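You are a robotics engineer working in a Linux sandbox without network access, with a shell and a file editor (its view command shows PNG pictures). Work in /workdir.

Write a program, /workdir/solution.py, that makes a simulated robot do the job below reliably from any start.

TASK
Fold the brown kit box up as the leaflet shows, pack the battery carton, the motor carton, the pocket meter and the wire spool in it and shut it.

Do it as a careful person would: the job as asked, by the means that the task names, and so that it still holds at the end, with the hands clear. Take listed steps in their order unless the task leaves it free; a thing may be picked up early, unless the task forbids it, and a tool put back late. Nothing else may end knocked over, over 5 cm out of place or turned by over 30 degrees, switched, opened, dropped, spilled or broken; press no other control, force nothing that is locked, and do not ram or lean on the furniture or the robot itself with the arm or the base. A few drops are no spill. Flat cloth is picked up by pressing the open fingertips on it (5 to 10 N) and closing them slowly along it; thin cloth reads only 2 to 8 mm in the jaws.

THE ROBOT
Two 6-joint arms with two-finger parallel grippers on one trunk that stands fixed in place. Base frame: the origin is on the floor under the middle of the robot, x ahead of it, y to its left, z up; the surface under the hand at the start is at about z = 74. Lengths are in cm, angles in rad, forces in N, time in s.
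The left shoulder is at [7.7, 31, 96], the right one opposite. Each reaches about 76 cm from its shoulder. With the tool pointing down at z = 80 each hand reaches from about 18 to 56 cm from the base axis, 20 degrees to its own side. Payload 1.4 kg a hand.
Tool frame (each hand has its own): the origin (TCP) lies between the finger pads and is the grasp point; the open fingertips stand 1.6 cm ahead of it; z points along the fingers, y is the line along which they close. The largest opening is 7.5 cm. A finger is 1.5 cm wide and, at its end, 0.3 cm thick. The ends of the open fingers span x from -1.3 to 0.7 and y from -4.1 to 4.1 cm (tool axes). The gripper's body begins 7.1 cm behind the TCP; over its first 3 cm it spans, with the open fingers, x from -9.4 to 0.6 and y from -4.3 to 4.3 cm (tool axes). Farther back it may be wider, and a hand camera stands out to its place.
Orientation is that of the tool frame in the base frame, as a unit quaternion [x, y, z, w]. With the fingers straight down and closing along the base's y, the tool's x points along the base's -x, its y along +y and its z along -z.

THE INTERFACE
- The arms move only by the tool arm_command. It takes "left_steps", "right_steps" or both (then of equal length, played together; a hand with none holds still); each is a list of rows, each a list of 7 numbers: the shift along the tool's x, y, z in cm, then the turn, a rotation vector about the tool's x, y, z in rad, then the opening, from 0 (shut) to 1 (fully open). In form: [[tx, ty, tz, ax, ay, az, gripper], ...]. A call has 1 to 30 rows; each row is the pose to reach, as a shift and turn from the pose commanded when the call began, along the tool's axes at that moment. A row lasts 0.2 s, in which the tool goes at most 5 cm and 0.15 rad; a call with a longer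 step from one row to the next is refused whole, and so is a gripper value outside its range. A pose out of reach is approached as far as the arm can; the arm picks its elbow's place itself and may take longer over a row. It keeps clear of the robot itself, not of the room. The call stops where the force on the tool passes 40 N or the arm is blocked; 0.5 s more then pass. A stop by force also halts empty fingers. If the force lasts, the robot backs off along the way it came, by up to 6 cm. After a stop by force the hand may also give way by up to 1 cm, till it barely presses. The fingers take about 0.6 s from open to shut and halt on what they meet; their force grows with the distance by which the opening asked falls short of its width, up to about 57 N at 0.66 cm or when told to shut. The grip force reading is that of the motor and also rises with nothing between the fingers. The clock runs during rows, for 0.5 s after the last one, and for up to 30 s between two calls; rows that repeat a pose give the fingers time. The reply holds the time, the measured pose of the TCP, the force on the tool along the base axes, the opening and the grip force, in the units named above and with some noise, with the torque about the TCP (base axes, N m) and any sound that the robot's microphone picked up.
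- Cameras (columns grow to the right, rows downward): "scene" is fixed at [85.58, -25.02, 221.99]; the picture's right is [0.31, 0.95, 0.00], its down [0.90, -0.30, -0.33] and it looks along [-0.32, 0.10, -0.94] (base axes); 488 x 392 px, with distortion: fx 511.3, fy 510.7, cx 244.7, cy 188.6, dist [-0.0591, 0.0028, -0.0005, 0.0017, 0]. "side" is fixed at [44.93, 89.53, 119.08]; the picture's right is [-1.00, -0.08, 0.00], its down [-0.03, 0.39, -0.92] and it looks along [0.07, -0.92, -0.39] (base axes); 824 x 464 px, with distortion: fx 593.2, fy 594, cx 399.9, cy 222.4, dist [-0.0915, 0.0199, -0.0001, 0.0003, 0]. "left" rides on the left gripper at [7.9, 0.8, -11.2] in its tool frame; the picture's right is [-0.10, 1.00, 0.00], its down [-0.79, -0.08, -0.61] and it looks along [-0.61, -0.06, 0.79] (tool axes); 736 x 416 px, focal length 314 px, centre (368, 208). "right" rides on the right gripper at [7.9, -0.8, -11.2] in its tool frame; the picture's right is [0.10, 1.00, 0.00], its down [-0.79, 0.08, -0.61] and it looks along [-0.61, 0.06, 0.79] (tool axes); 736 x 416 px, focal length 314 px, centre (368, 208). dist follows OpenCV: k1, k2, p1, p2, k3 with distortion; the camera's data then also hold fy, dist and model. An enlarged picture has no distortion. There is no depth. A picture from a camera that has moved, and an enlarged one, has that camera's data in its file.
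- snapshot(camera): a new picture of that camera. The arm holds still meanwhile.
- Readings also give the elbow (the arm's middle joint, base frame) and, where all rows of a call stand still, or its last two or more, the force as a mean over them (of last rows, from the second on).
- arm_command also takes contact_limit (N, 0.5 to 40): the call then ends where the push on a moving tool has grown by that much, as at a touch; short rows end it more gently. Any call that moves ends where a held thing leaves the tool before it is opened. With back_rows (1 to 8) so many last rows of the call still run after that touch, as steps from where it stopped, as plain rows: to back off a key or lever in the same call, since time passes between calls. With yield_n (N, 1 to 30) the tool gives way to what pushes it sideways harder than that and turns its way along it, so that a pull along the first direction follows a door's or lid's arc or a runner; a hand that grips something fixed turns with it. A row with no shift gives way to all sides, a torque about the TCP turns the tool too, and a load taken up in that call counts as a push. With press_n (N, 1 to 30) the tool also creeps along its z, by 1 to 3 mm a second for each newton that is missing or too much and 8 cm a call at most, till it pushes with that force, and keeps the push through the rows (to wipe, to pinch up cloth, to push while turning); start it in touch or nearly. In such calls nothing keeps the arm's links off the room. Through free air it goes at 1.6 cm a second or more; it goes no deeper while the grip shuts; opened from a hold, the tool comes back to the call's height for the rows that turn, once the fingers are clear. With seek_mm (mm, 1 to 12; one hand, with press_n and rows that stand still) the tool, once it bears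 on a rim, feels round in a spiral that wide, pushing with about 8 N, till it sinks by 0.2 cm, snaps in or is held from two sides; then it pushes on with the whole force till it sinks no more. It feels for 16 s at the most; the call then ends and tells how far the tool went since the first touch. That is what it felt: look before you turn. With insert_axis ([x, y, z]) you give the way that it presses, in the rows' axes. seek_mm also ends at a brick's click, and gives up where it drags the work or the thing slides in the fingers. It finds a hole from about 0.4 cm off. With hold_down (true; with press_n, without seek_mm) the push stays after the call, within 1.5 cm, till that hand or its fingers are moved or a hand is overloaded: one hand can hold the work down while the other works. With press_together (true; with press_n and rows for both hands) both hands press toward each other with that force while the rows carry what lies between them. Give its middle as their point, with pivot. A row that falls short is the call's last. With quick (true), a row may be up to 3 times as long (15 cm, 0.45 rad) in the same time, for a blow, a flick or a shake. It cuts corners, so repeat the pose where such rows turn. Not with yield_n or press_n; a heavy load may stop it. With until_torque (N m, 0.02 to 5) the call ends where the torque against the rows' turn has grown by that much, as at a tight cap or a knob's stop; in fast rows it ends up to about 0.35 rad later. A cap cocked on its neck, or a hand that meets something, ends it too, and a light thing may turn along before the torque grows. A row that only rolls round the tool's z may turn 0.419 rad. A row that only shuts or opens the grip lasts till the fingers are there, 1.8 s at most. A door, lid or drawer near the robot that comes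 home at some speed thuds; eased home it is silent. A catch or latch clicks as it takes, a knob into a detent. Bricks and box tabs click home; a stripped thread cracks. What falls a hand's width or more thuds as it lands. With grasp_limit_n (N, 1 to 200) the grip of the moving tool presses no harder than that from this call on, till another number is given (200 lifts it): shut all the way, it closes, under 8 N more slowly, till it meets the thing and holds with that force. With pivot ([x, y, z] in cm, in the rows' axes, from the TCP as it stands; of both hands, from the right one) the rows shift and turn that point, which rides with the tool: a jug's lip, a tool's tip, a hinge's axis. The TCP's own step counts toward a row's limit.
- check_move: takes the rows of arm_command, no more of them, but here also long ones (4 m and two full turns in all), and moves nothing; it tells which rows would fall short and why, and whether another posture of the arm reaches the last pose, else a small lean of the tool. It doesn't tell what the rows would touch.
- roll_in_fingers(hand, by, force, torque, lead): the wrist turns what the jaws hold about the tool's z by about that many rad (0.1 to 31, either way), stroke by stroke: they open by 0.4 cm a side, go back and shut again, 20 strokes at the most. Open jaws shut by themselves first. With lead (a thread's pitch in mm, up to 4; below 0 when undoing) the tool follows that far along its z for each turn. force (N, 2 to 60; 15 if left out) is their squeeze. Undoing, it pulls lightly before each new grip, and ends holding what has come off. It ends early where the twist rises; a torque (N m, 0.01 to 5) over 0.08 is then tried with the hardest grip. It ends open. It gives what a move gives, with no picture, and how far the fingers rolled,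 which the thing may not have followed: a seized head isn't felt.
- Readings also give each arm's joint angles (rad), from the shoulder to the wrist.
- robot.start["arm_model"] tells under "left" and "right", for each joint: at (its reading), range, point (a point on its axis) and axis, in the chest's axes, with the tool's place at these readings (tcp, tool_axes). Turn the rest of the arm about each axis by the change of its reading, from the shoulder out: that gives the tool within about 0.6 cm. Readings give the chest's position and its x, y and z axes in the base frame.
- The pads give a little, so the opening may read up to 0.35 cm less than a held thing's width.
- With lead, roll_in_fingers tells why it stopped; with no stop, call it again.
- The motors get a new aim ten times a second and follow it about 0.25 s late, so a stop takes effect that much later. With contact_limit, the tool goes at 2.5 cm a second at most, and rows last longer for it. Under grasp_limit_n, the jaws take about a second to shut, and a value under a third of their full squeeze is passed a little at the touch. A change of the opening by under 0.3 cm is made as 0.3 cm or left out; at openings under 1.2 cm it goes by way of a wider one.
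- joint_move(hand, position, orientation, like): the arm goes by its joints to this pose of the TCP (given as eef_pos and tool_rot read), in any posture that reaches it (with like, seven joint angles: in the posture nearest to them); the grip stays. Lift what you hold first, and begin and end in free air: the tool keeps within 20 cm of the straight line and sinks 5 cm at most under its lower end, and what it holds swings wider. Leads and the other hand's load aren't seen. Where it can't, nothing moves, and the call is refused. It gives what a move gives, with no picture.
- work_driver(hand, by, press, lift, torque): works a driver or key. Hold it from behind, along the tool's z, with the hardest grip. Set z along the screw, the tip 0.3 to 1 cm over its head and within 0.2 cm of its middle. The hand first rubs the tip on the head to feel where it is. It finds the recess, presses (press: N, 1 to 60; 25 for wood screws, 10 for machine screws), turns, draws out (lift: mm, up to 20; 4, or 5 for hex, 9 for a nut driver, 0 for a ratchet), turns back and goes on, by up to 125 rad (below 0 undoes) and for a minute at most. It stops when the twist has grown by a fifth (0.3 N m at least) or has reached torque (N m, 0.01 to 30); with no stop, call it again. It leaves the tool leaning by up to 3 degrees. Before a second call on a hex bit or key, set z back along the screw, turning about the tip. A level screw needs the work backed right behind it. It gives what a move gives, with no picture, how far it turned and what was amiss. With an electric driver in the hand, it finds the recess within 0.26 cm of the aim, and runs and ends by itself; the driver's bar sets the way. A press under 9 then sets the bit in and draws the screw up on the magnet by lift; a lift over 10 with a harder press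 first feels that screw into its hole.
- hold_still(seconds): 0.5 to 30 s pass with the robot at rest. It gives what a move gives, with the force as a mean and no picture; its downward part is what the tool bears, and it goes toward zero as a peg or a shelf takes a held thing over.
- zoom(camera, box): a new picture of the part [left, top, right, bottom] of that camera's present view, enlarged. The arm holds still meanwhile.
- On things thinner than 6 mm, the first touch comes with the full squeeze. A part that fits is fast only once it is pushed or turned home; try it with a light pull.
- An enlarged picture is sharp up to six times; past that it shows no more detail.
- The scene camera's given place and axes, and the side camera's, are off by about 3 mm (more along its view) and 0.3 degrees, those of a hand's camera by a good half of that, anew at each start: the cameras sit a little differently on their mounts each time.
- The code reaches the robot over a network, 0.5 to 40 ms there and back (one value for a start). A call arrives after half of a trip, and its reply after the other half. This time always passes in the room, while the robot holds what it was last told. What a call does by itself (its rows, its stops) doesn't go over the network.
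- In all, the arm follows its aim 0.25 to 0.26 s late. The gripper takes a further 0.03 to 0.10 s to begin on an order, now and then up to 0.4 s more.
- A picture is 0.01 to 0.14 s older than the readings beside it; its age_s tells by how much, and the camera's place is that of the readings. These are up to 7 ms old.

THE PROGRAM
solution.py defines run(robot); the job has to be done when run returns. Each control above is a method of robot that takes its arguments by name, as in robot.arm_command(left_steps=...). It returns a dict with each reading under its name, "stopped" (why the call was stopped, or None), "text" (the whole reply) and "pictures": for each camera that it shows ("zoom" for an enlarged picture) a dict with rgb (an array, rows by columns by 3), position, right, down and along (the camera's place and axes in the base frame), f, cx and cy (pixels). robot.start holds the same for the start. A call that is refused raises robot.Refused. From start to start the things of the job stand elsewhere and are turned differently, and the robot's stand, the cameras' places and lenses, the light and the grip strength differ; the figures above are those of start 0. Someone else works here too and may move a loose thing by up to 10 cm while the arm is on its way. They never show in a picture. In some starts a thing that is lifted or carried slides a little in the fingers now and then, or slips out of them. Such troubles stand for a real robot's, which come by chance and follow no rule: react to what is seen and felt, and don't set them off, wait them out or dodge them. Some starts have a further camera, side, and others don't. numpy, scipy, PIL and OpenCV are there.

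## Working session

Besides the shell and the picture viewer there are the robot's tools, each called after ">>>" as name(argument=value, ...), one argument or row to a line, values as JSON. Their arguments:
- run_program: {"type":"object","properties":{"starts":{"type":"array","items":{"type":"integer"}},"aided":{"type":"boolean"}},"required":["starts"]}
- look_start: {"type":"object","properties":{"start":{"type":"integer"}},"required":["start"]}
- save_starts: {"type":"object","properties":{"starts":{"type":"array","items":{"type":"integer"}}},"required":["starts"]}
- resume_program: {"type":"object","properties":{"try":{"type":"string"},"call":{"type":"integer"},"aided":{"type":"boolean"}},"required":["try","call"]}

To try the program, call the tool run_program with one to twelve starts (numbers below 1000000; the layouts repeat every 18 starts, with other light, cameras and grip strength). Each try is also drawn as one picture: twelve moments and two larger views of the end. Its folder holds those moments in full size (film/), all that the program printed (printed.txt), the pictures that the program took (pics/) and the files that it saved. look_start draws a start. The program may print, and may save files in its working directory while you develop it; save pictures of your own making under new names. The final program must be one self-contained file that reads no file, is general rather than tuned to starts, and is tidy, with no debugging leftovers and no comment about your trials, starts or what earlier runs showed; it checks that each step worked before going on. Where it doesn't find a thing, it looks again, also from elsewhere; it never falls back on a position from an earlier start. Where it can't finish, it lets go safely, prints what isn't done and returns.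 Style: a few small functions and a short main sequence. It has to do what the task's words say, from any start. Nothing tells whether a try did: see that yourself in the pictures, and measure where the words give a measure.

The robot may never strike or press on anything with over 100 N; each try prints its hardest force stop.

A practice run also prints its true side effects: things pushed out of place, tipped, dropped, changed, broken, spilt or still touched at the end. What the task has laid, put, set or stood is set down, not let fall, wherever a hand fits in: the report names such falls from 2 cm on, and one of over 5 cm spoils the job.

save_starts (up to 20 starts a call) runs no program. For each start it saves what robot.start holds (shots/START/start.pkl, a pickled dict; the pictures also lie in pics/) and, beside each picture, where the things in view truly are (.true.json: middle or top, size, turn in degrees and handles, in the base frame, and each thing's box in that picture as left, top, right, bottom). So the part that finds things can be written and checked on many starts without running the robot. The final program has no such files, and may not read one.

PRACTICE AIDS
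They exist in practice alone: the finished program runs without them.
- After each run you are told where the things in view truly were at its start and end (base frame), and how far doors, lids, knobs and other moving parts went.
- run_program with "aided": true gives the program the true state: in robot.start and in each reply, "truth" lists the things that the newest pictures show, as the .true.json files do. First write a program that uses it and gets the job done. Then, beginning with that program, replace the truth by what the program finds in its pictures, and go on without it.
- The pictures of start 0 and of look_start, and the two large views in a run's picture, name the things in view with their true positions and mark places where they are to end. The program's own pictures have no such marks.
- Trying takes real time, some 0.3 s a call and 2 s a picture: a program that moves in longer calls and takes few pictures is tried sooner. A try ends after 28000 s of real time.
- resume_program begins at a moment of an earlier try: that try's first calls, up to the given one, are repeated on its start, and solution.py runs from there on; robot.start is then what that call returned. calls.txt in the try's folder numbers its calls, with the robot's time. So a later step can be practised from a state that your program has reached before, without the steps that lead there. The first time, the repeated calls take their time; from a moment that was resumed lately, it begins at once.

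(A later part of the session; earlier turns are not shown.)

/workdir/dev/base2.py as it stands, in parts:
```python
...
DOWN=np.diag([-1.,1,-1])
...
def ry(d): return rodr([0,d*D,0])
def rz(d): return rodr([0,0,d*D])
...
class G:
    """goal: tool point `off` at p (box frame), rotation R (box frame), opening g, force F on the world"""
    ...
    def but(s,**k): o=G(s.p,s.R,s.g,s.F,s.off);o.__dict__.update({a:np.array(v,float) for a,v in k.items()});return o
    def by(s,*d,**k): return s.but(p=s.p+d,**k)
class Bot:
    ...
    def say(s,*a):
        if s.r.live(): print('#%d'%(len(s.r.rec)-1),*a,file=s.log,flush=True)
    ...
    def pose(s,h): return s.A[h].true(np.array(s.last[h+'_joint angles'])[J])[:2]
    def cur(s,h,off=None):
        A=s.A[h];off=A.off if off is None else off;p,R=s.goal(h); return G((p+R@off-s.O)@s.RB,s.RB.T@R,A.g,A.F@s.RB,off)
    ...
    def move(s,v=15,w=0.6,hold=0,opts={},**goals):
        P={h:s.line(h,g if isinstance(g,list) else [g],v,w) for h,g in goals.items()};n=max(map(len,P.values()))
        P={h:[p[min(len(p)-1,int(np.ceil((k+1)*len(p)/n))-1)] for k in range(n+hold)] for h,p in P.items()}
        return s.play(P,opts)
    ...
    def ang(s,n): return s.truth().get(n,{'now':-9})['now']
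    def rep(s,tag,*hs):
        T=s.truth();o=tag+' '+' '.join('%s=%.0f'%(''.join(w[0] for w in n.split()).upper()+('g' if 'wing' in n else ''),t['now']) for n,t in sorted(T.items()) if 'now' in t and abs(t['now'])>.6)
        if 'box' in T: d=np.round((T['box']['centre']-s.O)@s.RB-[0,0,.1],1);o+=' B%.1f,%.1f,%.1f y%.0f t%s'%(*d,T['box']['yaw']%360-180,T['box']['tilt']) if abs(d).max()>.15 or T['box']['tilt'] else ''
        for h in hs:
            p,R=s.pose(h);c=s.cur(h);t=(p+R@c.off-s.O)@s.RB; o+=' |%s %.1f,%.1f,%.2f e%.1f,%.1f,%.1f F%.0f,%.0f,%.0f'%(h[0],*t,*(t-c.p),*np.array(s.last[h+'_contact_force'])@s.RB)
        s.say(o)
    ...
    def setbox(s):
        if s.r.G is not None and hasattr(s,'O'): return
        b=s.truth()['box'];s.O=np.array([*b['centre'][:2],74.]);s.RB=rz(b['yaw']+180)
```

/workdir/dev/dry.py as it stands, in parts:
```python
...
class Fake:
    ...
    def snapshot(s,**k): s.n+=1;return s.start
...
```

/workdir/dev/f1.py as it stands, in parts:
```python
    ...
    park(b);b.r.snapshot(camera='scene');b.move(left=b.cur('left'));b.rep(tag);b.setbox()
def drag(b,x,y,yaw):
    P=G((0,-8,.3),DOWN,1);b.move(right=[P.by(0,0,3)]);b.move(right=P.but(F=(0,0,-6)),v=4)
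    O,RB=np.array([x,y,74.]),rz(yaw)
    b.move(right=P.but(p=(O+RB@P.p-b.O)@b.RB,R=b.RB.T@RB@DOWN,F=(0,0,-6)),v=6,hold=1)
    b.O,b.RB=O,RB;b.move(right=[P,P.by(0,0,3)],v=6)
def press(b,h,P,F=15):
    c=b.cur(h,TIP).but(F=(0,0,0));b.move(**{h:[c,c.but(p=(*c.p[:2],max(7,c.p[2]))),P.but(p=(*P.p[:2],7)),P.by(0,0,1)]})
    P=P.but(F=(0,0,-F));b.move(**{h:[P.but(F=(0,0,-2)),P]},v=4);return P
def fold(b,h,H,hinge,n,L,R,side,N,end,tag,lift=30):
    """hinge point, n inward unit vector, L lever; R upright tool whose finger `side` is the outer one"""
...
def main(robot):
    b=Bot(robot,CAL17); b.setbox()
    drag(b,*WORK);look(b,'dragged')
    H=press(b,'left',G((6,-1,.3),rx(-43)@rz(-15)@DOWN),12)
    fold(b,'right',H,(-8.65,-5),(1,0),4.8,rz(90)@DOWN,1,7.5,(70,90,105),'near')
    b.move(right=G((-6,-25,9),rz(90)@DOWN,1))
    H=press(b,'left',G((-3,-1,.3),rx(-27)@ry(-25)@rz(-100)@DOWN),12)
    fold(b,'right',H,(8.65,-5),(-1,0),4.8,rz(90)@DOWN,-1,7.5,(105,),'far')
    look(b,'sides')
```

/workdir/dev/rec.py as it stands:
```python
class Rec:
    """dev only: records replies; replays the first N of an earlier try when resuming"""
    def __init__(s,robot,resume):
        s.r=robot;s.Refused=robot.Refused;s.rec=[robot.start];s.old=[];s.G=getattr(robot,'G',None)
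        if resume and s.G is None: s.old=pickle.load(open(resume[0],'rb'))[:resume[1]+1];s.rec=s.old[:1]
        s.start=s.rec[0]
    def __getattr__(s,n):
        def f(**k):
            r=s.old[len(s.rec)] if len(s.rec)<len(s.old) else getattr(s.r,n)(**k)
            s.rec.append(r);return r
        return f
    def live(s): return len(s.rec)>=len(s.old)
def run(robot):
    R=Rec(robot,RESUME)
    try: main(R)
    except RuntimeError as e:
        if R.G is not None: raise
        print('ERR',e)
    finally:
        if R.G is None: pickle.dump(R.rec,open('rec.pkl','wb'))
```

```bash
cd /workdir; ./L
```

```text
/workdir/runs/019_start17
#7 dragged  B0.9,4.3,0.1 y0 t0
#12 near push  B0.9,4.3,-0.0 y0 t0 |r -11.9,-4.1,0.09 e1.5,0.9,-0.0 F-7,0,-0
#13 lift  B0.9,4.3,-0.0 y0 t0 |r -8.0,-2.1,1.92 e5.3,2.9,0.8 F-0,1,-1
#14 lift  B0.9,4.3,-0.0 y0 t0 |r -7.5,-2.0,2.99 e5.3,3.0,0.5 F-1,0,-1
#15 rel  B0.9,4.3,-0.0 y0 t0
#16 t70  B0.9,4.3,-0.0 y0 t0 |r -10.3,-5.1,3.37 e-0.1,-0.1,-0.0 F-0,-1,-0
#17 rel  B0.9,4.3,-0.0 y0 t0
#18 t90  B0.9,4.3,-0.0 y0 t0 |r -8.7,-4.9,3.75 e-0.0,0.1,0.0 F-1,-1,-1
#19 rel  B0.9,4.3,-0.0 y0 t0
#20 t105  B0.9,4.3,-0.0 y0 t0 |r -7.8,-5.0,3.77 e0.0,0.0,0.2 F-1,-1,1
#21 rel  B0.9,4.3,-0.0 y0 t0
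#28 far push  B0.9,4.3,-0.0 y0 t0 |r 10.3,-4.7,0.27 e-3.1,0.3,0.2 F-4,-3,4
#29 lift  B1.0,4.3,-0.0 y0 t0 |r 7.9,-5.0,0.39 e-5.4,0.0,-0.7 F4,2,1
#30 lift  B1.0,4.3,-0.0 y0 t0 |r 7.0,-4.9,0.55 e-5.8,0.1,-1.9 F2,0,-1
#31 rel  B1.0,4.3,-0.0 y0 t0
#32 t105  B1.0,4.3,-0.0 y0 t0 |r 7.8,-5.2,3.40 e-0.1,-0.2,-0.2 F2,1,0
#33 rel  B1.0,4.3,-0.0 y0 t0
#37 sides  B1.1,4.2,-0.0 y0 t0
```

```bash
cd /workdir; python3 - <<'E'
s=open('dev/rec.py').read()
s=s.replace("s.G=getattr(robot,'G',None)","s.G=robot.G if type(robot).__name__=='Fake' else None")
open('dev/rec.py','w').write(s)
s=open('dev/f1.py').read()
a=s.index("def drag");b=s.index("def press")
s=s[:a]+'''def drag(b,x,y,yaw):
    P=G((0,-5,.3),DOWN,1);b.move(right=[P.by(0,0,3)]);b.move(right=P.but(F=(0,0,-10)),v=4,hold=1);b.rep('d','right')
    O,RB=np.array([x,y,74.]),rz(yaw);E=P.but(p=(O+RB@P.p-b.O)@b.RB,R=b.RB.T@RB@DOWN,F=(0,0,-10))
    for t,v in((.25,2),(.5,6),(.75,2),(1,6)):
        b.move(right=E.but(p=P.p+(E.p-P.p)*t),v=v,hold=1);b.rep('d','right')
    b.O,b.RB=O,RB;b.move(right=[P,P.by(0,0,3)],v=6);b.rep('d','right')
'''+s[b:]
open('dev/f1.py','w').write(s)
E
./mk f1 | grep -v plate
```

```text
L fore [41.  6. 93.  4.] R wrist [35. -2. 95.  3.]
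arm-arm min 2.5 at call 15; calls under: []
tableL min -4.6 at call 15; calls under: [12 13 14 15 16 17 18 19 20 21 22 23]
tableR min -0.4 at call 2; calls under: [2 3 4 5]
```

>>> run_program(
  starts=[17],
  aided=true,
)

```text
start 17: the program ran to its end; ended at 54 s after 28 calls; force stops 0; side effects: kit box is still touched; picture: runs/020_start17/film.png
truly, at the start (base frame, cm): brown kit box middle [40.8, 5.0, 74.1], turned -178.0 degrees; battery carton middle [63.6, 24.4, 74.8], turned -121.0 degrees; brown kit box inside top [40.9, 4.9, 74.3], turned -178.0 degrees; motor carton middle [29.4, 28.1, 75.1], turned -89.0 degrees; pocket meter middle [60.7, 7.6, 75.0], turned 176.0 degrees; wire spool middle [37.8, 31.6, 75.0], turned 59.0 degrees; brown kit box right back ear middle [30.1, -6.8, 74.1], turned to 0.0 degrees (shut 90.0, open 0.0); brown kit box right side middle [29.8, 4.7, 74.1], turned to 0.0 degrees (shut 90.0, open 0.0); brown kit box right front ear middle [29.5, 16.5, 74.1], turned to -0.0 degrees (shut 90.0, open 0.0); brown kit box inner wall middle [40.4, 22.0, 74.1], turned to 0.0 degrees (shut 90.0, open 0.0); brown kit box wall top middle [40.5, 19.3, 74.1], turned to -0.0 degrees (shut 90.0, open 0.0); brown kit box front wall middle [40.5, 16.6, 74.1], turned to -0.0 degrees (shut 90.0, open 0.0); brown kit box back wall middle [41.2, -6.5, 74.1], turned to -0.0 degrees (shut 90.0, open 0.0); brown kit box right lid wing middle [31.4, -18.2, 74.1], turned to 0.0 degrees (shut 90.0, open 0.0); brown kit box lid middle [41.5, -17.6, 74.1], turned to 0.0 degrees (shut 90.0, open 0.0); brown kit box left front ear middle [51.6, 17.1, 74.1], turned to -0.0 degrees (shut 90.0, open 0.0)
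truly, at the end (base frame, cm): brown kit box middle [40.0, -3.6, 74.1], turned -179.0 degrees; battery carton middle [63.6, 24.4, 74.8], turned -121.0 degrees; brown kit box inside top [40.0, -3.8, 74.3], turned -179.0 degrees; motor carton middle [29.4, 28.1, 75.1], turned -89.0 degrees; pocket meter middle [60.7, 7.6, 75.0], turned 176.0 degrees; wire spool middle [37.8, 31.6, 75.0], turned 59.0 degrees; brown kit box right side middle [28.9, -3.8, 74.2], turned to 0.8 degrees (shut 90.0, open 0.0); brown kit box right lid wing middle [30.4, -26.8, 74.2], turned to 0.1 degrees (shut 90.0, open 0.0); brown kit box front wall middle [39.8, 8.0, 74.2], turned to 0.1 degrees (shut 90.0, open 0.0); brown kit box back wall middle [40.3, -15.2, 74.1], turned to 0.0 degrees (shut 90.0, open 0.0); brown kit box lid middle [40.5, -26.2, 74.2], turned to -0.0 degrees (shut 90.0, open 0.0); brown kit box right back ear middle [29.2, -15.4, 74.2], turned to 0.2 degrees (shut 90.0, open 0.0); brown kit box right front ear middle [28.7, 7.9, 74.2], turned to -0.0 degrees (shut 90.0, open 0.0); brown kit box lid flap middle [40.7, -36.8, 74.2], turned to -0.0 degrees (shut 90.0, open 0.0); brown kit box wall top middle [39.7, 10.7, 74.2], turned to 0.0 degrees (shut 90.0, open 0.0); brown kit box left side middle [51.1, -3.4, 74.2], turned to 0.2 degrees (shut 90.0, open 0.0)
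truly, parts that move: brown kit box right back ear turns from 90 (shut) to 0 (open) degrees: 0 at the start, 0 to 0.2 on the way, 0.2 at the end; brown kit box right side turns from 90 (shut) to 0 (open) degrees: 0 at the start, 0 to 0.8 on the way, 0.8 at the end; brown kit box right front ear turns from 90 (shut) to 0 (open) degrees: -0 at the start, -0 to -0 on the way, -0 at the end; brown kit box inner wall turns from 90 (shut) to 0 (open) degrees: 0 at the start, 0 to 0 on the way, -0 at the end; brown kit box wall top turns from 90 (shut) to 0 (open) degrees: -0 at the start, -0 to -0 on the way, 0 at the end; brown kit box front wall turns from 90 (shut) to 0 (open) degrees: -0 at the start, -0 to 0.3 on the way, 0.1 at the end; brown kit box back wall turns from 90 (shut) to 0 (open) degrees: -0 at the start, -0 to -0 on the way, 0 at the end; brown kit box right lid wing turns from 90 (shut) to 0 (open) degrees: 0 at the start, 0 to 0.1 on the way, 0.1 at the end
ERR IK short right 5.14 [ 0.5   1.22  0.52  1.42  1.49 -1.11] at [14.15 -5.    7.1 ]
```

```bash
cd /workdir; ./L
```

```text
/workdir/runs/020_start17
#2 d  |r -0.3,-5.2,0.13 e-0.3,-0.2,-0.2 F4,1,11
#3 d  B0.2,-0.5,-0.0 y1 t0 |r -0.1,-6.1,0.37 e0.5,1.9,0.1 F-6,0,8
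#4 d  B0.0,-2.6,-0.0 y1 t0 |r -0.0,-8.7,0.47 e1.2,2.2,0.2 F3,5,10
#5 d  B-0.3,-5.6,-0.0 y1 t0 |r -0.4,-12.0,0.36 e1.4,1.9,0.1 F2,4,8
#6 d  B-0.6,-8.3,-0.0 y1 t0 |r -0.7,-14.8,0.46 e1.7,2.1,0.2 F3,4,9
#7 d  B1.3,3.4,0.1 y1 t0 |r -0.2,-4.8,3.07 e-0.2,0.2,-0.2 F6,3,-3
#10 dragged  B1.3,3.4,0.1 y1 t0
#15 near push  |r -12.9,-4.6,-0.04 e0.6,0.4,-0.1 F-7,-2,-0
#16 lift RS=1 B-0.3,0.0,-0.0 y1 t0 |r -8.1,-2.1,2.20 e5.2,2.9,1.1 F0,1,0
#17 lift RS=1 B-0.3,0.0,-0.0 y1 t0 |r -7.6,-2.3,2.89 e5.2,2.7,0.4 F-1,1,-1
#18 rel RS=1 B-0.3,0.0,-0.0 y1 t0
#19 t70 RS=1 B-0.3,0.0,-0.0 y1 t0 |r -10.3,-5.1,3.32 e-0.1,-0.1,-0.1 F-1,-0,-1
#20 rel RS=1 B-0.3,0.0,-0.0 y1 t0
#21 t90 RS=1 B-0.3,0.0,-0.0 y1 t0 |r -8.7,-5.0,3.83 e-0.0,0.0,0.1 F-1,-1,-0
#22 rel RS=1 B-0.3,0.0,-0.0 y1 t0
#23 t105 RS=1 B-0.3,0.0,-0.0 y1 t0 |r -7.7,-5.0,3.67 e0.1,-0.0,0.1 F-1,-2,0
#24 rel RS=1 B-0.3,0.0,-0.0 y1 t0
ERR IK short right 5.14 [ 0.5   1.22  0.52  1.42  1.49 -1.11] at [14.15 -5.    7.1 ]
```

```bash
cd /workdir; python3 - <<'E'
s=open('dev/f1.py').read()
a=s.index("    fold(b,'right',H,(-8.65")
s=s[:a]+'''    for a,N in((5,4),(5,8),(5,12),(2.5,8),(8,8),(5,8)):
        b.setbox();P=G((-13.45,-4,.05),ry(-a)@rz(90)@DOWN,1,off=(.1,3.75,1.8));H=b.cur('left')
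        b.move(right=[P.by(-.7,0,4),P.by(-.7,0,1)]);b.move(right=[P.by(-.7,0,0,F=(0,0,-1)),P.but(F=(3,0,-1))],v=3,hold=1)
        b.move(right=P.but(F=(N,.15*N,-1)),left=H.but(F=(-.6*N,-.1*N,-12)),hold=1);b.rep('a%.0f N%d'%(a,N),'right');o=''
        for z in np.arange(0,6,.5):
            b.move(right=P.but(F=(N,.15*N,z)),hold=1)
            t=b.pose('right');t=(t[0]+t[1]@P.off-b.O)@b.RB
            o+=' (%.2f %.2f %.1f)'%(t[0]+13.45,t[2],b.ang('right side'))
            if t[0]>-12 or b.ang('right side')>15: break
        b.say(o)
        c=b.cur('right');b.move(right=[P.by(0,0,2),P.by(-2,0,2)],left=H.but(F=(0,0,-12)));b.rep('rel')
        if b.ang('right side')>.5: b.move(right=[P.by(1,0,3),P.by(1,0,.3,F=(0,0,-8)),P.by(1,0,3)],v=6);b.rep('flat')
'''
open('dev/f2.py','w').write(s)
E
./mk f2 17 020 12 | grep -v plate; sed -n 1,14p runs/020*/calls.txt | cut -c1-100
```

```text
L fore [43.  3. 90.  4.] R finger [39.  0. 87.  1.]
arm-arm min 0.7 at call 26; calls under: [25 26 30 31]
tableL min -4.8 at call 25; calls under: [12 13 14 15 16 17 18 19 20 21 22 23]
tableR min -0.4 at call 2; calls under: [2 3 4 5]
1 2.2 s arm_command
2 3.8 s arm_command
3 6.1 s arm_command
4 7.5 s arm_command
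5 9.8 s arm_command
6 11.2 s arm_command
7 13.0 s arm_command
8 16.1 s arm_command
9 16.2 s snapshot
10 16.9 s arm_command
11 20.9 s arm_command
12 22.5 s arm_command
13 26.7 s arm_command
14 28.2 s arm_command
```

>>> resume_program(
  try="020_start17",
  call=12,
  aided=true,
)

```text
start 17: the program ran to its end; ended at 52 s after 23 calls; force stops 0; side effects: kit box is still touched; kit box right side is still touched; picture: runs/021_start17/film.png
truly, at the start (base frame, cm): brown kit box middle [40.8, 5.0, 74.1], turned -178.0 degrees; battery carton middle [63.6, 24.4, 74.8], turned -121.0 degrees; brown kit box inside top [40.9, 4.9, 74.3], turned -178.0 degrees; motor carton middle [29.4, 28.1, 75.1], turned -89.0 degrees; pocket meter middle [60.7, 7.6, 75.0], turned 176.0 degrees; wire spool middle [37.8, 31.6, 75.0], turned 59.0 degrees; brown kit box right back ear middle [30.1, -6.8, 74.1], turned to 0.0 degrees (shut 90.0, open 0.0); brown kit box right side middle [29.8, 4.7, 74.1], turned to 0.0 degrees (shut 90.0, open 0.0); brown kit box right front ear middle [29.5, 16.5, 74.1], turned to -0.0 degrees (shut 90.0, open 0.0); brown kit box inner wall middle [40.4, 22.0, 74.1], turned to 0.0 degrees (shut 90.0, open 0.0); brown kit box wall top middle [40.5, 19.3, 74.1], turned to -0.0 degrees (shut 90.0, open 0.0); brown kit box front wall middle [40.5, 16.6, 74.1], turned to -0.0 degrees (shut 90.0, open 0.0); brown kit box back wall middle [41.2, -6.5, 74.1], turned to -0.0 degrees (shut 90.0, open 0.0); brown kit box right lid wing middle [31.4, -18.2, 74.1], turned to 0.0 degrees (shut 90.0, open 0.0); brown kit box lid middle [41.5, -17.6, 74.1], turned to 0.0 degrees (shut 90.0, open 0.0); brown kit box left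 front ear middle [51.6, 17.1, 74.1], turned to -0.0 degrees (shut 90.0, open 0.0)
truly, at the end (base frame, cm): brown kit box middle [39.6, -3.6, 74.1], turned -179.0 degrees; battery carton middle [63.6, 24.4, 74.8], turned -121.0 degrees; brown kit box inside top [39.6, -3.8, 74.3], turned -179.0 degrees; motor carton middle [29.4, 28.1, 75.1], turned -89.0 degrees; pocket meter middle [60.7, 7.6, 75.0], turned 176.0 degrees; wire spool middle [37.8, 31.6, 75.0], turned 59.0 degrees; brown kit box right side middle [28.5, -3.9, 74.2], turned to 0.0 degrees (shut 90.0, open 0.0); brown kit box left side middle [50.6, -3.3, 74.2], turned to 0.2 degrees (shut 90.0, open 0.0); brown kit box right back ear middle [28.8, -15.4, 74.2], turned to 0.2 degrees (shut 90.0, open 0.0); brown kit box front wall middle [39.3, 8.0, 74.2], turned to 0.1 degrees (shut 90.0, open 0.0); brown kit box left front ear middle [50.3, 8.4, 74.2], turned to -0.0 degrees (shut 90.0, open 0.0); brown kit box back wall middle [39.9, -15.2, 74.1], turned to 0.0 degrees (shut 90.0, open 0.0); brown kit box left back ear middle [50.9, -14.9, 74.2], turned to 0.2 degrees (shut 90.0, open 0.0); brown kit box wall top middle [39.2, 10.7, 74.2], turned to 0.0 degrees (shut 90.0, open 0.0); brown kit box right front ear middle [28.2, 7.9, 74.2], turned to 0.1 degrees (shut 90.0, open 0.0); brown kit box inner wall middle [39.2, 13.4, 74.2], turned to -0.0 degrees (shut 90.0, open 0.0)
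truly, parts that move: brown kit box right back ear turns from 90 (shut) to 0 (open) degrees: 0 at the start, 0 to 0.2 on the way, 0.2 at the end; brown kit box right side turns from 90 (shut) to 0 (open) degrees: 0 at the start, 0 to 1.9 on the way, 0 at the end; brown kit box right front ear turns from 90 (shut) to 0 (open) degrees: -0 at the start, -0 to 0.1 on the way, 0.1 at the end; brown kit box inner wall turns from 90 (shut) to 0 (open) degrees: 0 at the start, 0 to 0 on the way, -0 at the end; brown kit box wall top turns from 90 (shut) to 0 (open) degrees: -0 at the start, -0 to -0 on the way, 0 at the end; brown kit box front wall turns from 90 (shut) to 0 (open) degrees: -0 at the start, -0 to 0.3 on the way, 0.1 at the end; brown kit box back wall turns from 90 (shut) to 0 (open) degrees: -0 at the start, -0 to -0 on the way, 0 at the end; brown kit box right lid wing turns from 90 (shut) to 0 (open) degrees: 0 at the start, 0 to 0.1 on the way, 0.1 at the end
ERR short
```

```bash
cd /workdir; ./L
```

```text
/workdir/runs/021_start17
#15 a5 N4  |r -13.0,-3.6,-0.00 e0.5,0.4,-0.1 F-5,1,0
#25  (0.50 0.03 0.3) (0.50 0.03 0.3) (0.50 0.03 0.4) (0.53 0.10 0.6) (0.51 0.09 0.6) (0.51 0.09 0.9) (0.49 0.16 1.7) (0.47 0.23 1.9) (0.47 0.35 1.8) (2.36 0.90 1.3)
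#26 rel RS=1
#27 flat 
#30 a5 N8  B-0.8,0.0,-0.0 y1 t0 |r -7.9,-1.3,1.02 e5.6,2.7,1.0 F4,5,-2
#31  (5.57 0.98 0.1)
#32 rel  B-0.8,0.0,-0.0 y1 t0
#35 !! ['right hand out of reach, approached as far as the arm can: row 3 (row 3: the arm would meet the other arm; short by 0.5 cm and 0.017 rad)'] None
ERR short
```

```bash
cd /workdir; python3 - <<'E'
s=open('dev/f1.py').read()
a=s.index("    fold(b,'right',H,(-8.65")
s=s[:a]+'''    H=press(b,'left',H.but(p=(6,-8,.3),F=(0,0,0)),10);b.setbox()
    N=4;r=3
    P=G((-13.24,-8.8-r,.05),ry(-5)@rz(90)@DOWN,1,off=(.1,3.75,1.8))
    b.move(right=[P.by(-.7,0,7),P.by(-.7,0,1)]);b.move(right=[P.by(-.7,0,0,F=(0,0,-1)),P.but(F=(3,0,-1))],v=3,hold=1)
    b.move(right=P.but(F=(N,.15*N,-1)),left=H.but(F=(-.4*N,0,-10)),hold=1);b.rep('push','right')
    def at(f,t):
        Q=ry(t);w=np.array([0,np.sin(f*D),np.cos(f*D)])
        return P.but(p=Q@[-4.59,-8.8-r*np.cos(f*D),r*np.sin(f*D)]+[-8.65,0,.05],F=Q@([N,.15*N,0]+w*min(1,f/8)))
    for f,t in[(f,0) for f in(3,6,10,15,20,30,40,50)]+[(50,t) for t in(5,10,15,20,25,30,35)]:
        b.move(right=at(f,t),hold=1,v=3);b.rep('f%d t%d'%(f,t),'right')
        p=b.pose('right');p=(p[0]+p[1]@P.off-b.O)@b.RB
        if f<30 and p[0]>-11.5 and b.r.G is None: break
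    robot.snapshot(camera='right')
    b.move(right=at(50,35).by(-2.5,0,0,F=(0,0,0)),left=H);b.rep('rel')
'''
open('dev/f2.py','w').write(s)
E
./mk f2 17 020 12 | grep -v plate
```

```text
L fore [44. -2. 91.  4.] R finger [38. -8. 88.  1.]
arm-arm min 4.0 at call 32; calls under: []
tableL min -4.1 at call 17; calls under: [12 13 14 15 16 17 18 19 20 21 22 23]
tableR min -0.4 at call 2; calls under: [2 3 4 5]
```

>>> resume_program(
  try="020_start17",
  call=12,
  aided=true,
)

```text
start 17: the program ran to its end; ended at 37 s after 10 calls; force stops 0; side effects: kit box is still touched; picture: runs/022_start17/film.png
truly, at the start (base frame, cm): brown kit box middle [40.8, 5.0, 74.1], turned -178.0 degrees; battery carton middle [63.6, 24.4, 74.8], turned -121.0 degrees; brown kit box inside top [40.9, 4.9, 74.3], turned -178.0 degrees; motor carton middle [29.4, 28.1, 75.1], turned -89.0 degrees; pocket meter middle [60.7, 7.6, 75.0], turned 176.0 degrees; wire spool middle [37.8, 31.6, 75.0], turned 59.0 degrees; brown kit box right back ear middle [30.1, -6.8, 74.1], turned to 0.0 degrees (shut 90.0, open 0.0); brown kit box right side middle [29.8, 4.7, 74.1], turned to 0.0 degrees (shut 90.0, open 0.0); brown kit box right front ear middle [29.5, 16.5, 74.1], turned to -0.0 degrees (shut 90.0, open 0.0); brown kit box inner wall middle [40.4, 22.0, 74.1], turned to 0.0 degrees (shut 90.0, open 0.0); brown kit box wall top middle [40.5, 19.3, 74.1], turned to -0.0 degrees (shut 90.0, open 0.0); brown kit box front wall middle [40.5, 16.6, 74.1], turned to -0.0 degrees (shut 90.0, open 0.0); brown kit box back wall middle [41.2, -6.5, 74.1], turned to -0.0 degrees (shut 90.0, open 0.0); brown kit box right lid wing middle [31.4,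 -18.2, 74.1], turned to 0.0 degrees (shut 90.0, open 0.0); brown kit box lid middle [41.5, -17.6, 74.1], turned to 0.0 degrees (shut 90.0, open 0.0); brown kit box left front ear middle [51.6, 17.1, 74.1], turned to -0.0 degrees (shut 90.0, open 0.0)
truly, at the end (base frame, cm): brown kit box middle [40.3, -3.6, 74.1], turned -179.0 degrees; battery carton middle [63.6, 24.4, 74.8], turned -121.0 degrees; brown kit box inside top [40.3, -3.8, 74.3], turned -179.0 degrees; motor carton middle [29.4, 28.1, 75.1], turned -89.0 degrees; pocket meter middle [60.7, 7.6, 75.0], turned 176.0 degrees; wire spool middle [37.8, 31.6, 75.0], turned 59.0 degrees; brown kit box right back ear middle [29.5, -15.4, 74.2], turned to 1.2 degrees (shut 90.0, open 0.0); brown kit box left back ear middle [51.6, -14.9, 74.2], turned to 0.2 degrees (shut 90.0, open 0.0); brown kit box back wall middle [40.5, -15.2, 74.1], turned to 0.1 degrees (shut 90.0, open 0.0); brown kit box left side middle [51.4, -3.4, 74.2], turned to 0.2 degrees (shut 90.0, open 0.0); brown kit box right side middle [29.2, -3.8, 74.2], turned to 0.9 degrees (shut 90.0, open 0.0); brown kit box right lid wing middle [30.7, -26.8, 74.2], turned to 0.1 degrees (shut 90.0, open 0.0); brown kit box left lid wing middle [50.8, -26.4, 74.2], turned to 0.1 degrees (shut 90.0, open 0.0); brown kit box lid middle [40.8, -26.2, 74.2], turned to -0.1 degrees (shut 90.0, open 0.0); brown kit box left front ear middle [51.1, 8.3, 74.2], turned to -0.0 degrees (shut 90.0, open 0.0); brown kit box front wall middle [40.1, 8.0, 74.2], turned to 0.2 degrees (shut 90.0, open 0.0)
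truly, parts that move: brown kit box right back ear turns from 90 (shut) to 0 (open) degrees: 0 at the start, 0 to 2 on the way, 1.2 at the end; brown kit box right side turns from 90 (shut) to 0 (open) degrees: 0 at the start, 0 to 0.9 on the way, 0.9 at the end; brown kit box right front ear turns from 90 (shut) to 0 (open) degrees: -0 at the start, -0 to -0 on the way, -0 at the end; brown kit box inner wall turns from 90 (shut) to 0 (open) degrees: 0 at the start, 0 to 0 on the way, -0 at the end; brown kit box wall top turns from 90 (shut) to 0 (open) degrees: -0 at the start, -0 to -0 on the way, 0 at the end; brown kit box front wall turns from 90 (shut) to 0 (open) degrees: -0 at the start, -0 to 0.3 on the way, 0.2 at the end; brown kit box back wall turns from 90 (shut) to 0 (open) degrees: -0 at the start, -0 to 0.1 on the way, 0.1 at the end; brown kit box right lid wing turns from 90 (shut) to 0 (open) degrees: 0 at the start, 0 to 0.1 on the way, 0.1 at the end
```

```bash
cd /workdir; ./L
```

```text
/workdir/runs/022_start17
#17 push  |r -12.7,-11.4,0.04 e0.6,0.4,-0.0 F-1,1,-1
#18 f3 t0 RBE=2 |r -12.7,-11.4,0.10 e0.5,0.4,-0.1 F-2,0,-1
#19 f6 t0 RBE=2 RS=1 |r -12.7,-11.3,0.28 e0.5,0.5,-0.1 F-3,1,-1
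#20 f10 t0 RBE=1 RS=1 |r -10.9,-10.5,0.67 e2.4,1.3,0.1 F-2,-0,-2
#22 rel RBE=1 RS=1
```

```bash
cd /workdir; ls; ls dev runs; cat dev/base2.py
```

```text
L
dev
mk
pics
runs
shots
solution.py
start0
tmp
dev:
base0.py
base1.py
base2.py
cals.py
clear.py
dry.py
e1.py
e10.py
e11.py
e12.py
e2.py
e3.py
e4.py
e5.py
e6.py
e7.py
e8.py
e9.py
f1.py
f2.py
fitcal.py
fitcal2.py
kin.py
outline.py
rec.py
viz.py

runs:
002_start2
003_start3
004_start14
004_start17
004_start2
005_start14
006_start17
007_start17
008_start17
009_start17
010_start17
011_start17
012_start17
013_start17
014_start17
015_start17
016_start17
017_start17
018_start17
019_start17
020_start17
021_start17
022_start17
import json, pickle
import numpy as np, cv2
from scipy.spatial.transform import Rotation as Rot
np.set_printoptions(precision=2, suppress=True, linewidth=200)
D=np.pi/180
DOWN=np.diag([-1.,1,-1])
J=[0,1,3,4,5,6]
def rodr(v): return cv2.Rodrigues(np.asarray(v,float))[0]
def rvec(R): return Rot.from_matrix(R).as_rotvec()
def rx(d): return rodr([d*D,0,0])
def ry(d): return rodr([0,d*D,0])
def rz(d): return rodr([0,0,d*D])
def project(c,P):
    d=np.atleast_2d(P)-c['position']; x=d@c['right']/(d@c['along']); y=d@c['down']/(d@c['along'])
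    if 'dist' in c:
        k1,k2,p1,p2,k3=c['dist']; r2=x*x+y*y; s=1+k1*r2+k2*r2**2+k3*r2**3
        x,y=x*s+2*p1*x*y+p2*(r2+2*x*x),y*s+p1*(r2+2*y*y)+2*p2*x*y
    return np.c_[c['cx']+c['f']*x,c['cy']+c.get('fy',c['f'])*y]
class Arm:
    def __init__(s,model,h,cal):
        m=model[h]; s.h=h; C=np.array([0,0,96.])
        s.at=np.array(m['at'])[J]; s.lim=np.array(m['range'])[J]
        s.pt=np.array(m['point'])[J]+C; s.ax=np.array(m['axis'])[J]; s.ax/=np.linalg.norm(s.ax,axis=1)[:,None]
        s.p0=np.array(m['tcp'])+C; s.R0=Rot.from_matrix(np.array(m['tool_axes']).T).as_matrix()
        s.cal=np.array(cal); s.q=s.at.copy(); s.g=1.
    def fk(s,q):
        R=np.eye(3);t=np.zeros(3);A=[];P=[]
        for a,p,d in zip(s.ax,s.pt,q-s.at):
            A.append(R@a);P.append(R@p+t)
            Q=rodr(a*d); t=t+R@(p-Q@p); R=R@Q
        return R@s.p0+t,R@s.R0,np.array(A),np.array(P)
    def grav(s,q):
        p,R,A,P=s.fk(q)
        cs=np.array([(P[1]+P[2])/2,(P[2]+P[3])/2,(P[3]+P[4])/2,p+R@[-4.4,0,-10]]);t=np.zeros(6)
        for c,m,f in zip(cs,[1.47,.98,.5,1.],[2,3,4,6]):
            d=(c-P[:f])/100; t[:f]+=9.81*m*(A[:f,1]*d[:,0]-A[:f,0]*d[:,1])
        return t
    def true(s,q):
        off,_,sag,base=s.cal
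        p,R,A,P=s.fk(q+D*(off+sag*s.grav(q)*[1,.1,.1,1,1,1]));B=rodr(base[:3]*D)
        return s.pt[0]+B@(p-s.pt[0])+base[3:]*.5,B@R,A,P
    def ik(s,p,R,q,it=30):
        for _ in range(it):
            a,B,A,P=s.true(q); e=np.r_[p-a,20*rvec(R@B.T)]
            if np.abs(e).max()<4e-3: break
            Jm=np.vstack([np.cross(A,a-P).T,20*A.T]); d=np.linalg.solve(Jm.T@Jm+.5*np.eye(6),Jm.T@e)
            q=np.clip(q+d*min(1,.4/np.abs(d).max()),s.lim[:,0]+.02,s.lim[:,1]-.02)
        return q,np.linalg.norm(e)
K=np.array([80,80,80,10,10,10.])
TIP=np.array([.1,0,1.8])
class G:
    """goal: tool point `off` at p (box frame), rotation R (box frame), opening g, force F on the world"""
    def __init__(s,p,R,g=0,F=(0,0,0),off=TIP): s.p=np.array(p,float);s.R=R;s.g=g;s.F=np.array(F,float);s.off=np.array(off,float)
    def but(s,**k): o=G(s.p,s.R,s.g,s.F,s.off);o.__dict__.update({a:np.array(v,float) for a,v in k.items()});return o
    def by(s,*d,**k): return s.but(p=s.p+d,**k)
class Bot:
    def __init__(s,robot,cal,model=None):
        s.r=robot; s.last=robot.start; s.cams=robot.start['pictures']; s.log=open('log.txt','w'); s.T={}
        s.A={h:Arm(model or robot.start['arm_model'],h,c) for h,c in zip(('right','left'),cal)}
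        for A in s.A.values(): A.qc=A.q.copy();A.F=np.zeros(3);A.off=TIP
    def say(s,*a):
        if s.r.live(): print('#%d'%(len(s.r.rec)-1),*a,file=s.log,flush=True)
    def goal(s,h): return s.A[h].true(s.A[h].q)[:2]
    def pose(s,h): return s.A[h].true(np.array(s.last[h+'_joint angles'])[J])[:2]
    def cur(s,h,off=None):
        A=s.A[h];off=A.off if off is None else off;p,R=s.goal(h); return G((p+R@off-s.O)@s.RB,s.RB.T@R,A.g,A.F@s.RB,off)
    def line(s,h,goals,v,w):
        a=s.cur(h,goals[0].off);out=[]
        for b in goals:
            a=G(a.p+a.R@(b.off-a.off),a.R,a.g,a.F,b.off);rv=rvec(a.R.T@b.R)
            n=int(np.ceil(max(1,np.linalg.norm(b.p-a.p)/(v*.2),np.linalg.norm(rv)/(w*.2),np.linalg.norm(b.F-a.F)/4)))
            out+=[G(a.p+(b.p-a.p)*t,a.R@rodr(rv*t),a.g+(b.g-a.g)*t,a.F+(b.F-a.F)*t,b.off) for t in np.arange(1,n+1)/n];a=b
        return out
    def move(s,v=15,w=0.6,hold=0,opts={},**goals):
        P={h:s.line(h,g if isinstance(g,list) else [g],v,w) for h,g in goals.items()};n=max(map(len,P.values()))
        P={h:[p[min(len(p)-1,int(np.ceil((k+1)*len(p)/n))-1)] for k in range(n+hold)] for h,p in P.items()}
        return s.play(P,opts)
    def play(s,paths,opts={}):
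        seq={h:[np.r_[s.A[h].qc,s.A[h].g]] for h in paths}
        for gs in zip(*paths.values()):
            new={};n=1
            for h,g in zip(paths,gs):
                A=s.A[h];R=s.RB@g.R;t=s.O+s.RB@g.p
                A.q,e=A.ik(t-R@g.off,R,A.q);A.g=float(g.g);A.F=s.RB@g.F;A.off=g.off
                if e>.3: raise RuntimeError(f'IK short {h} {e:.2f} {A.q} at {g.p}')
                _,_,ax,pt=A.true(A.q);new[h]=np.r_[A.q+np.cross(ax,t-pt)@A.F/100/K,A.g]
                (p0,R0),(p,R)=A.fk(seq[h][-1][:6])[:2],A.fk(new[h][:6])[:2]
                n=max(n,int(np.ceil(max(np.linalg.norm(p-p0)/4.6,np.linalg.norm(rvec(R0.T@R))/.142))))
            for h in paths: seq[h]+=list(np.linspace(seq[h][-1],new[h],n+1)[1:])
        for a in range(1,len(seq[h]),30):
            kw={}
            for h,Q in seq.items():
                A=s.A[h];p0,R0=A.fk(A.qc)[:2];rows=[]
                for q in Q[a:a+30]:
                    A.qc=q[:6];p,R=A.fk(A.qc)[:2]; rows.append([*map(float,R0.T@(p-p0)),*map(float,rvec(R0.T@R)),float(np.clip(q[6],0,1))])
                kw[h+'_steps']=rows
            s.last=s.r.arm_command(**kw,**opts)
            ex=[l for l in s.last['text'].split('\n') if not l.startswith(('left_','right_','time_s','chest','left joints','right joints'))]
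            if ex or s.last['stopped']: s.say('!!',ex,s.last['stopped'])
            if s.last['stopped'] or 'out of reach' in s.last['text']:
                for h in paths: s.A[h].q=s.A[h].qc=np.array(s.last[h+'_joint angles'])[J]
                if not opts: raise RuntimeError('short')
                break
        return s.last
    def truth(s): return {t['name'].replace('brown kit box ','').replace('brown kit ',''):t for t in s.last.get('truth',[])}
    def ang(s,n): return s.truth().get(n,{'now':-9})['now']
    def rep(s,tag,*hs):
        T=s.truth();o=tag+' '+' '.join('%s=%.0f'%(''.join(w[0] for w in n.split()).upper()+('g' if 'wing' in n else ''),t['now']) for n,t in sorted(T.items()) if 'now' in t and abs(t['now'])>.6)
        if 'box' in T: d=np.round((T['box']['centre']-s.O)@s.RB-[0,0,.1],1);o+=' B%.1f,%.1f,%.1f y%.0f t%s'%(*d,T['box']['yaw']%360-180,T['box']['tilt']) if abs(d).max()>.15 or T['box']['tilt'] else ''
        for h in hs:
            p,R=s.pose(h);c=s.cur(h);t=(p+R@c.off-s.O)@s.RB; o+=' |%s %.1f,%.1f,%.2f e%.1f,%.1f,%.1f F%.0f,%.0f,%.0f'%(h[0],*t,*(t-c.p),*np.array(s.last[h+'_contact_force'])@s.RB)
        s.say(o)
    def zoom(s,cam,P,half):
        c=s.cams[cam]; u,v=project(c,P)[0]; H,W=c['rgb'].shape[:2]
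        a=half*c['f']/((np.array(P)-c['position'])@c['along']); e=a*H/W
        u=np.clip(u,a,W-a);v=np.clip(v,e,H-e)
        return s.r.zoom(camera=cam,box=[int(u-a),int(v-e),int(u+a),int(v+e)])['pictures']['zoom']
    def setbox(s):
        if s.r.G is not None and hasattr(s,'O'): return
        b=s.truth()['box'];s.O=np.array([*b['centre'][:2],74.]);s.RB=rz(b['yaw']+180)
```

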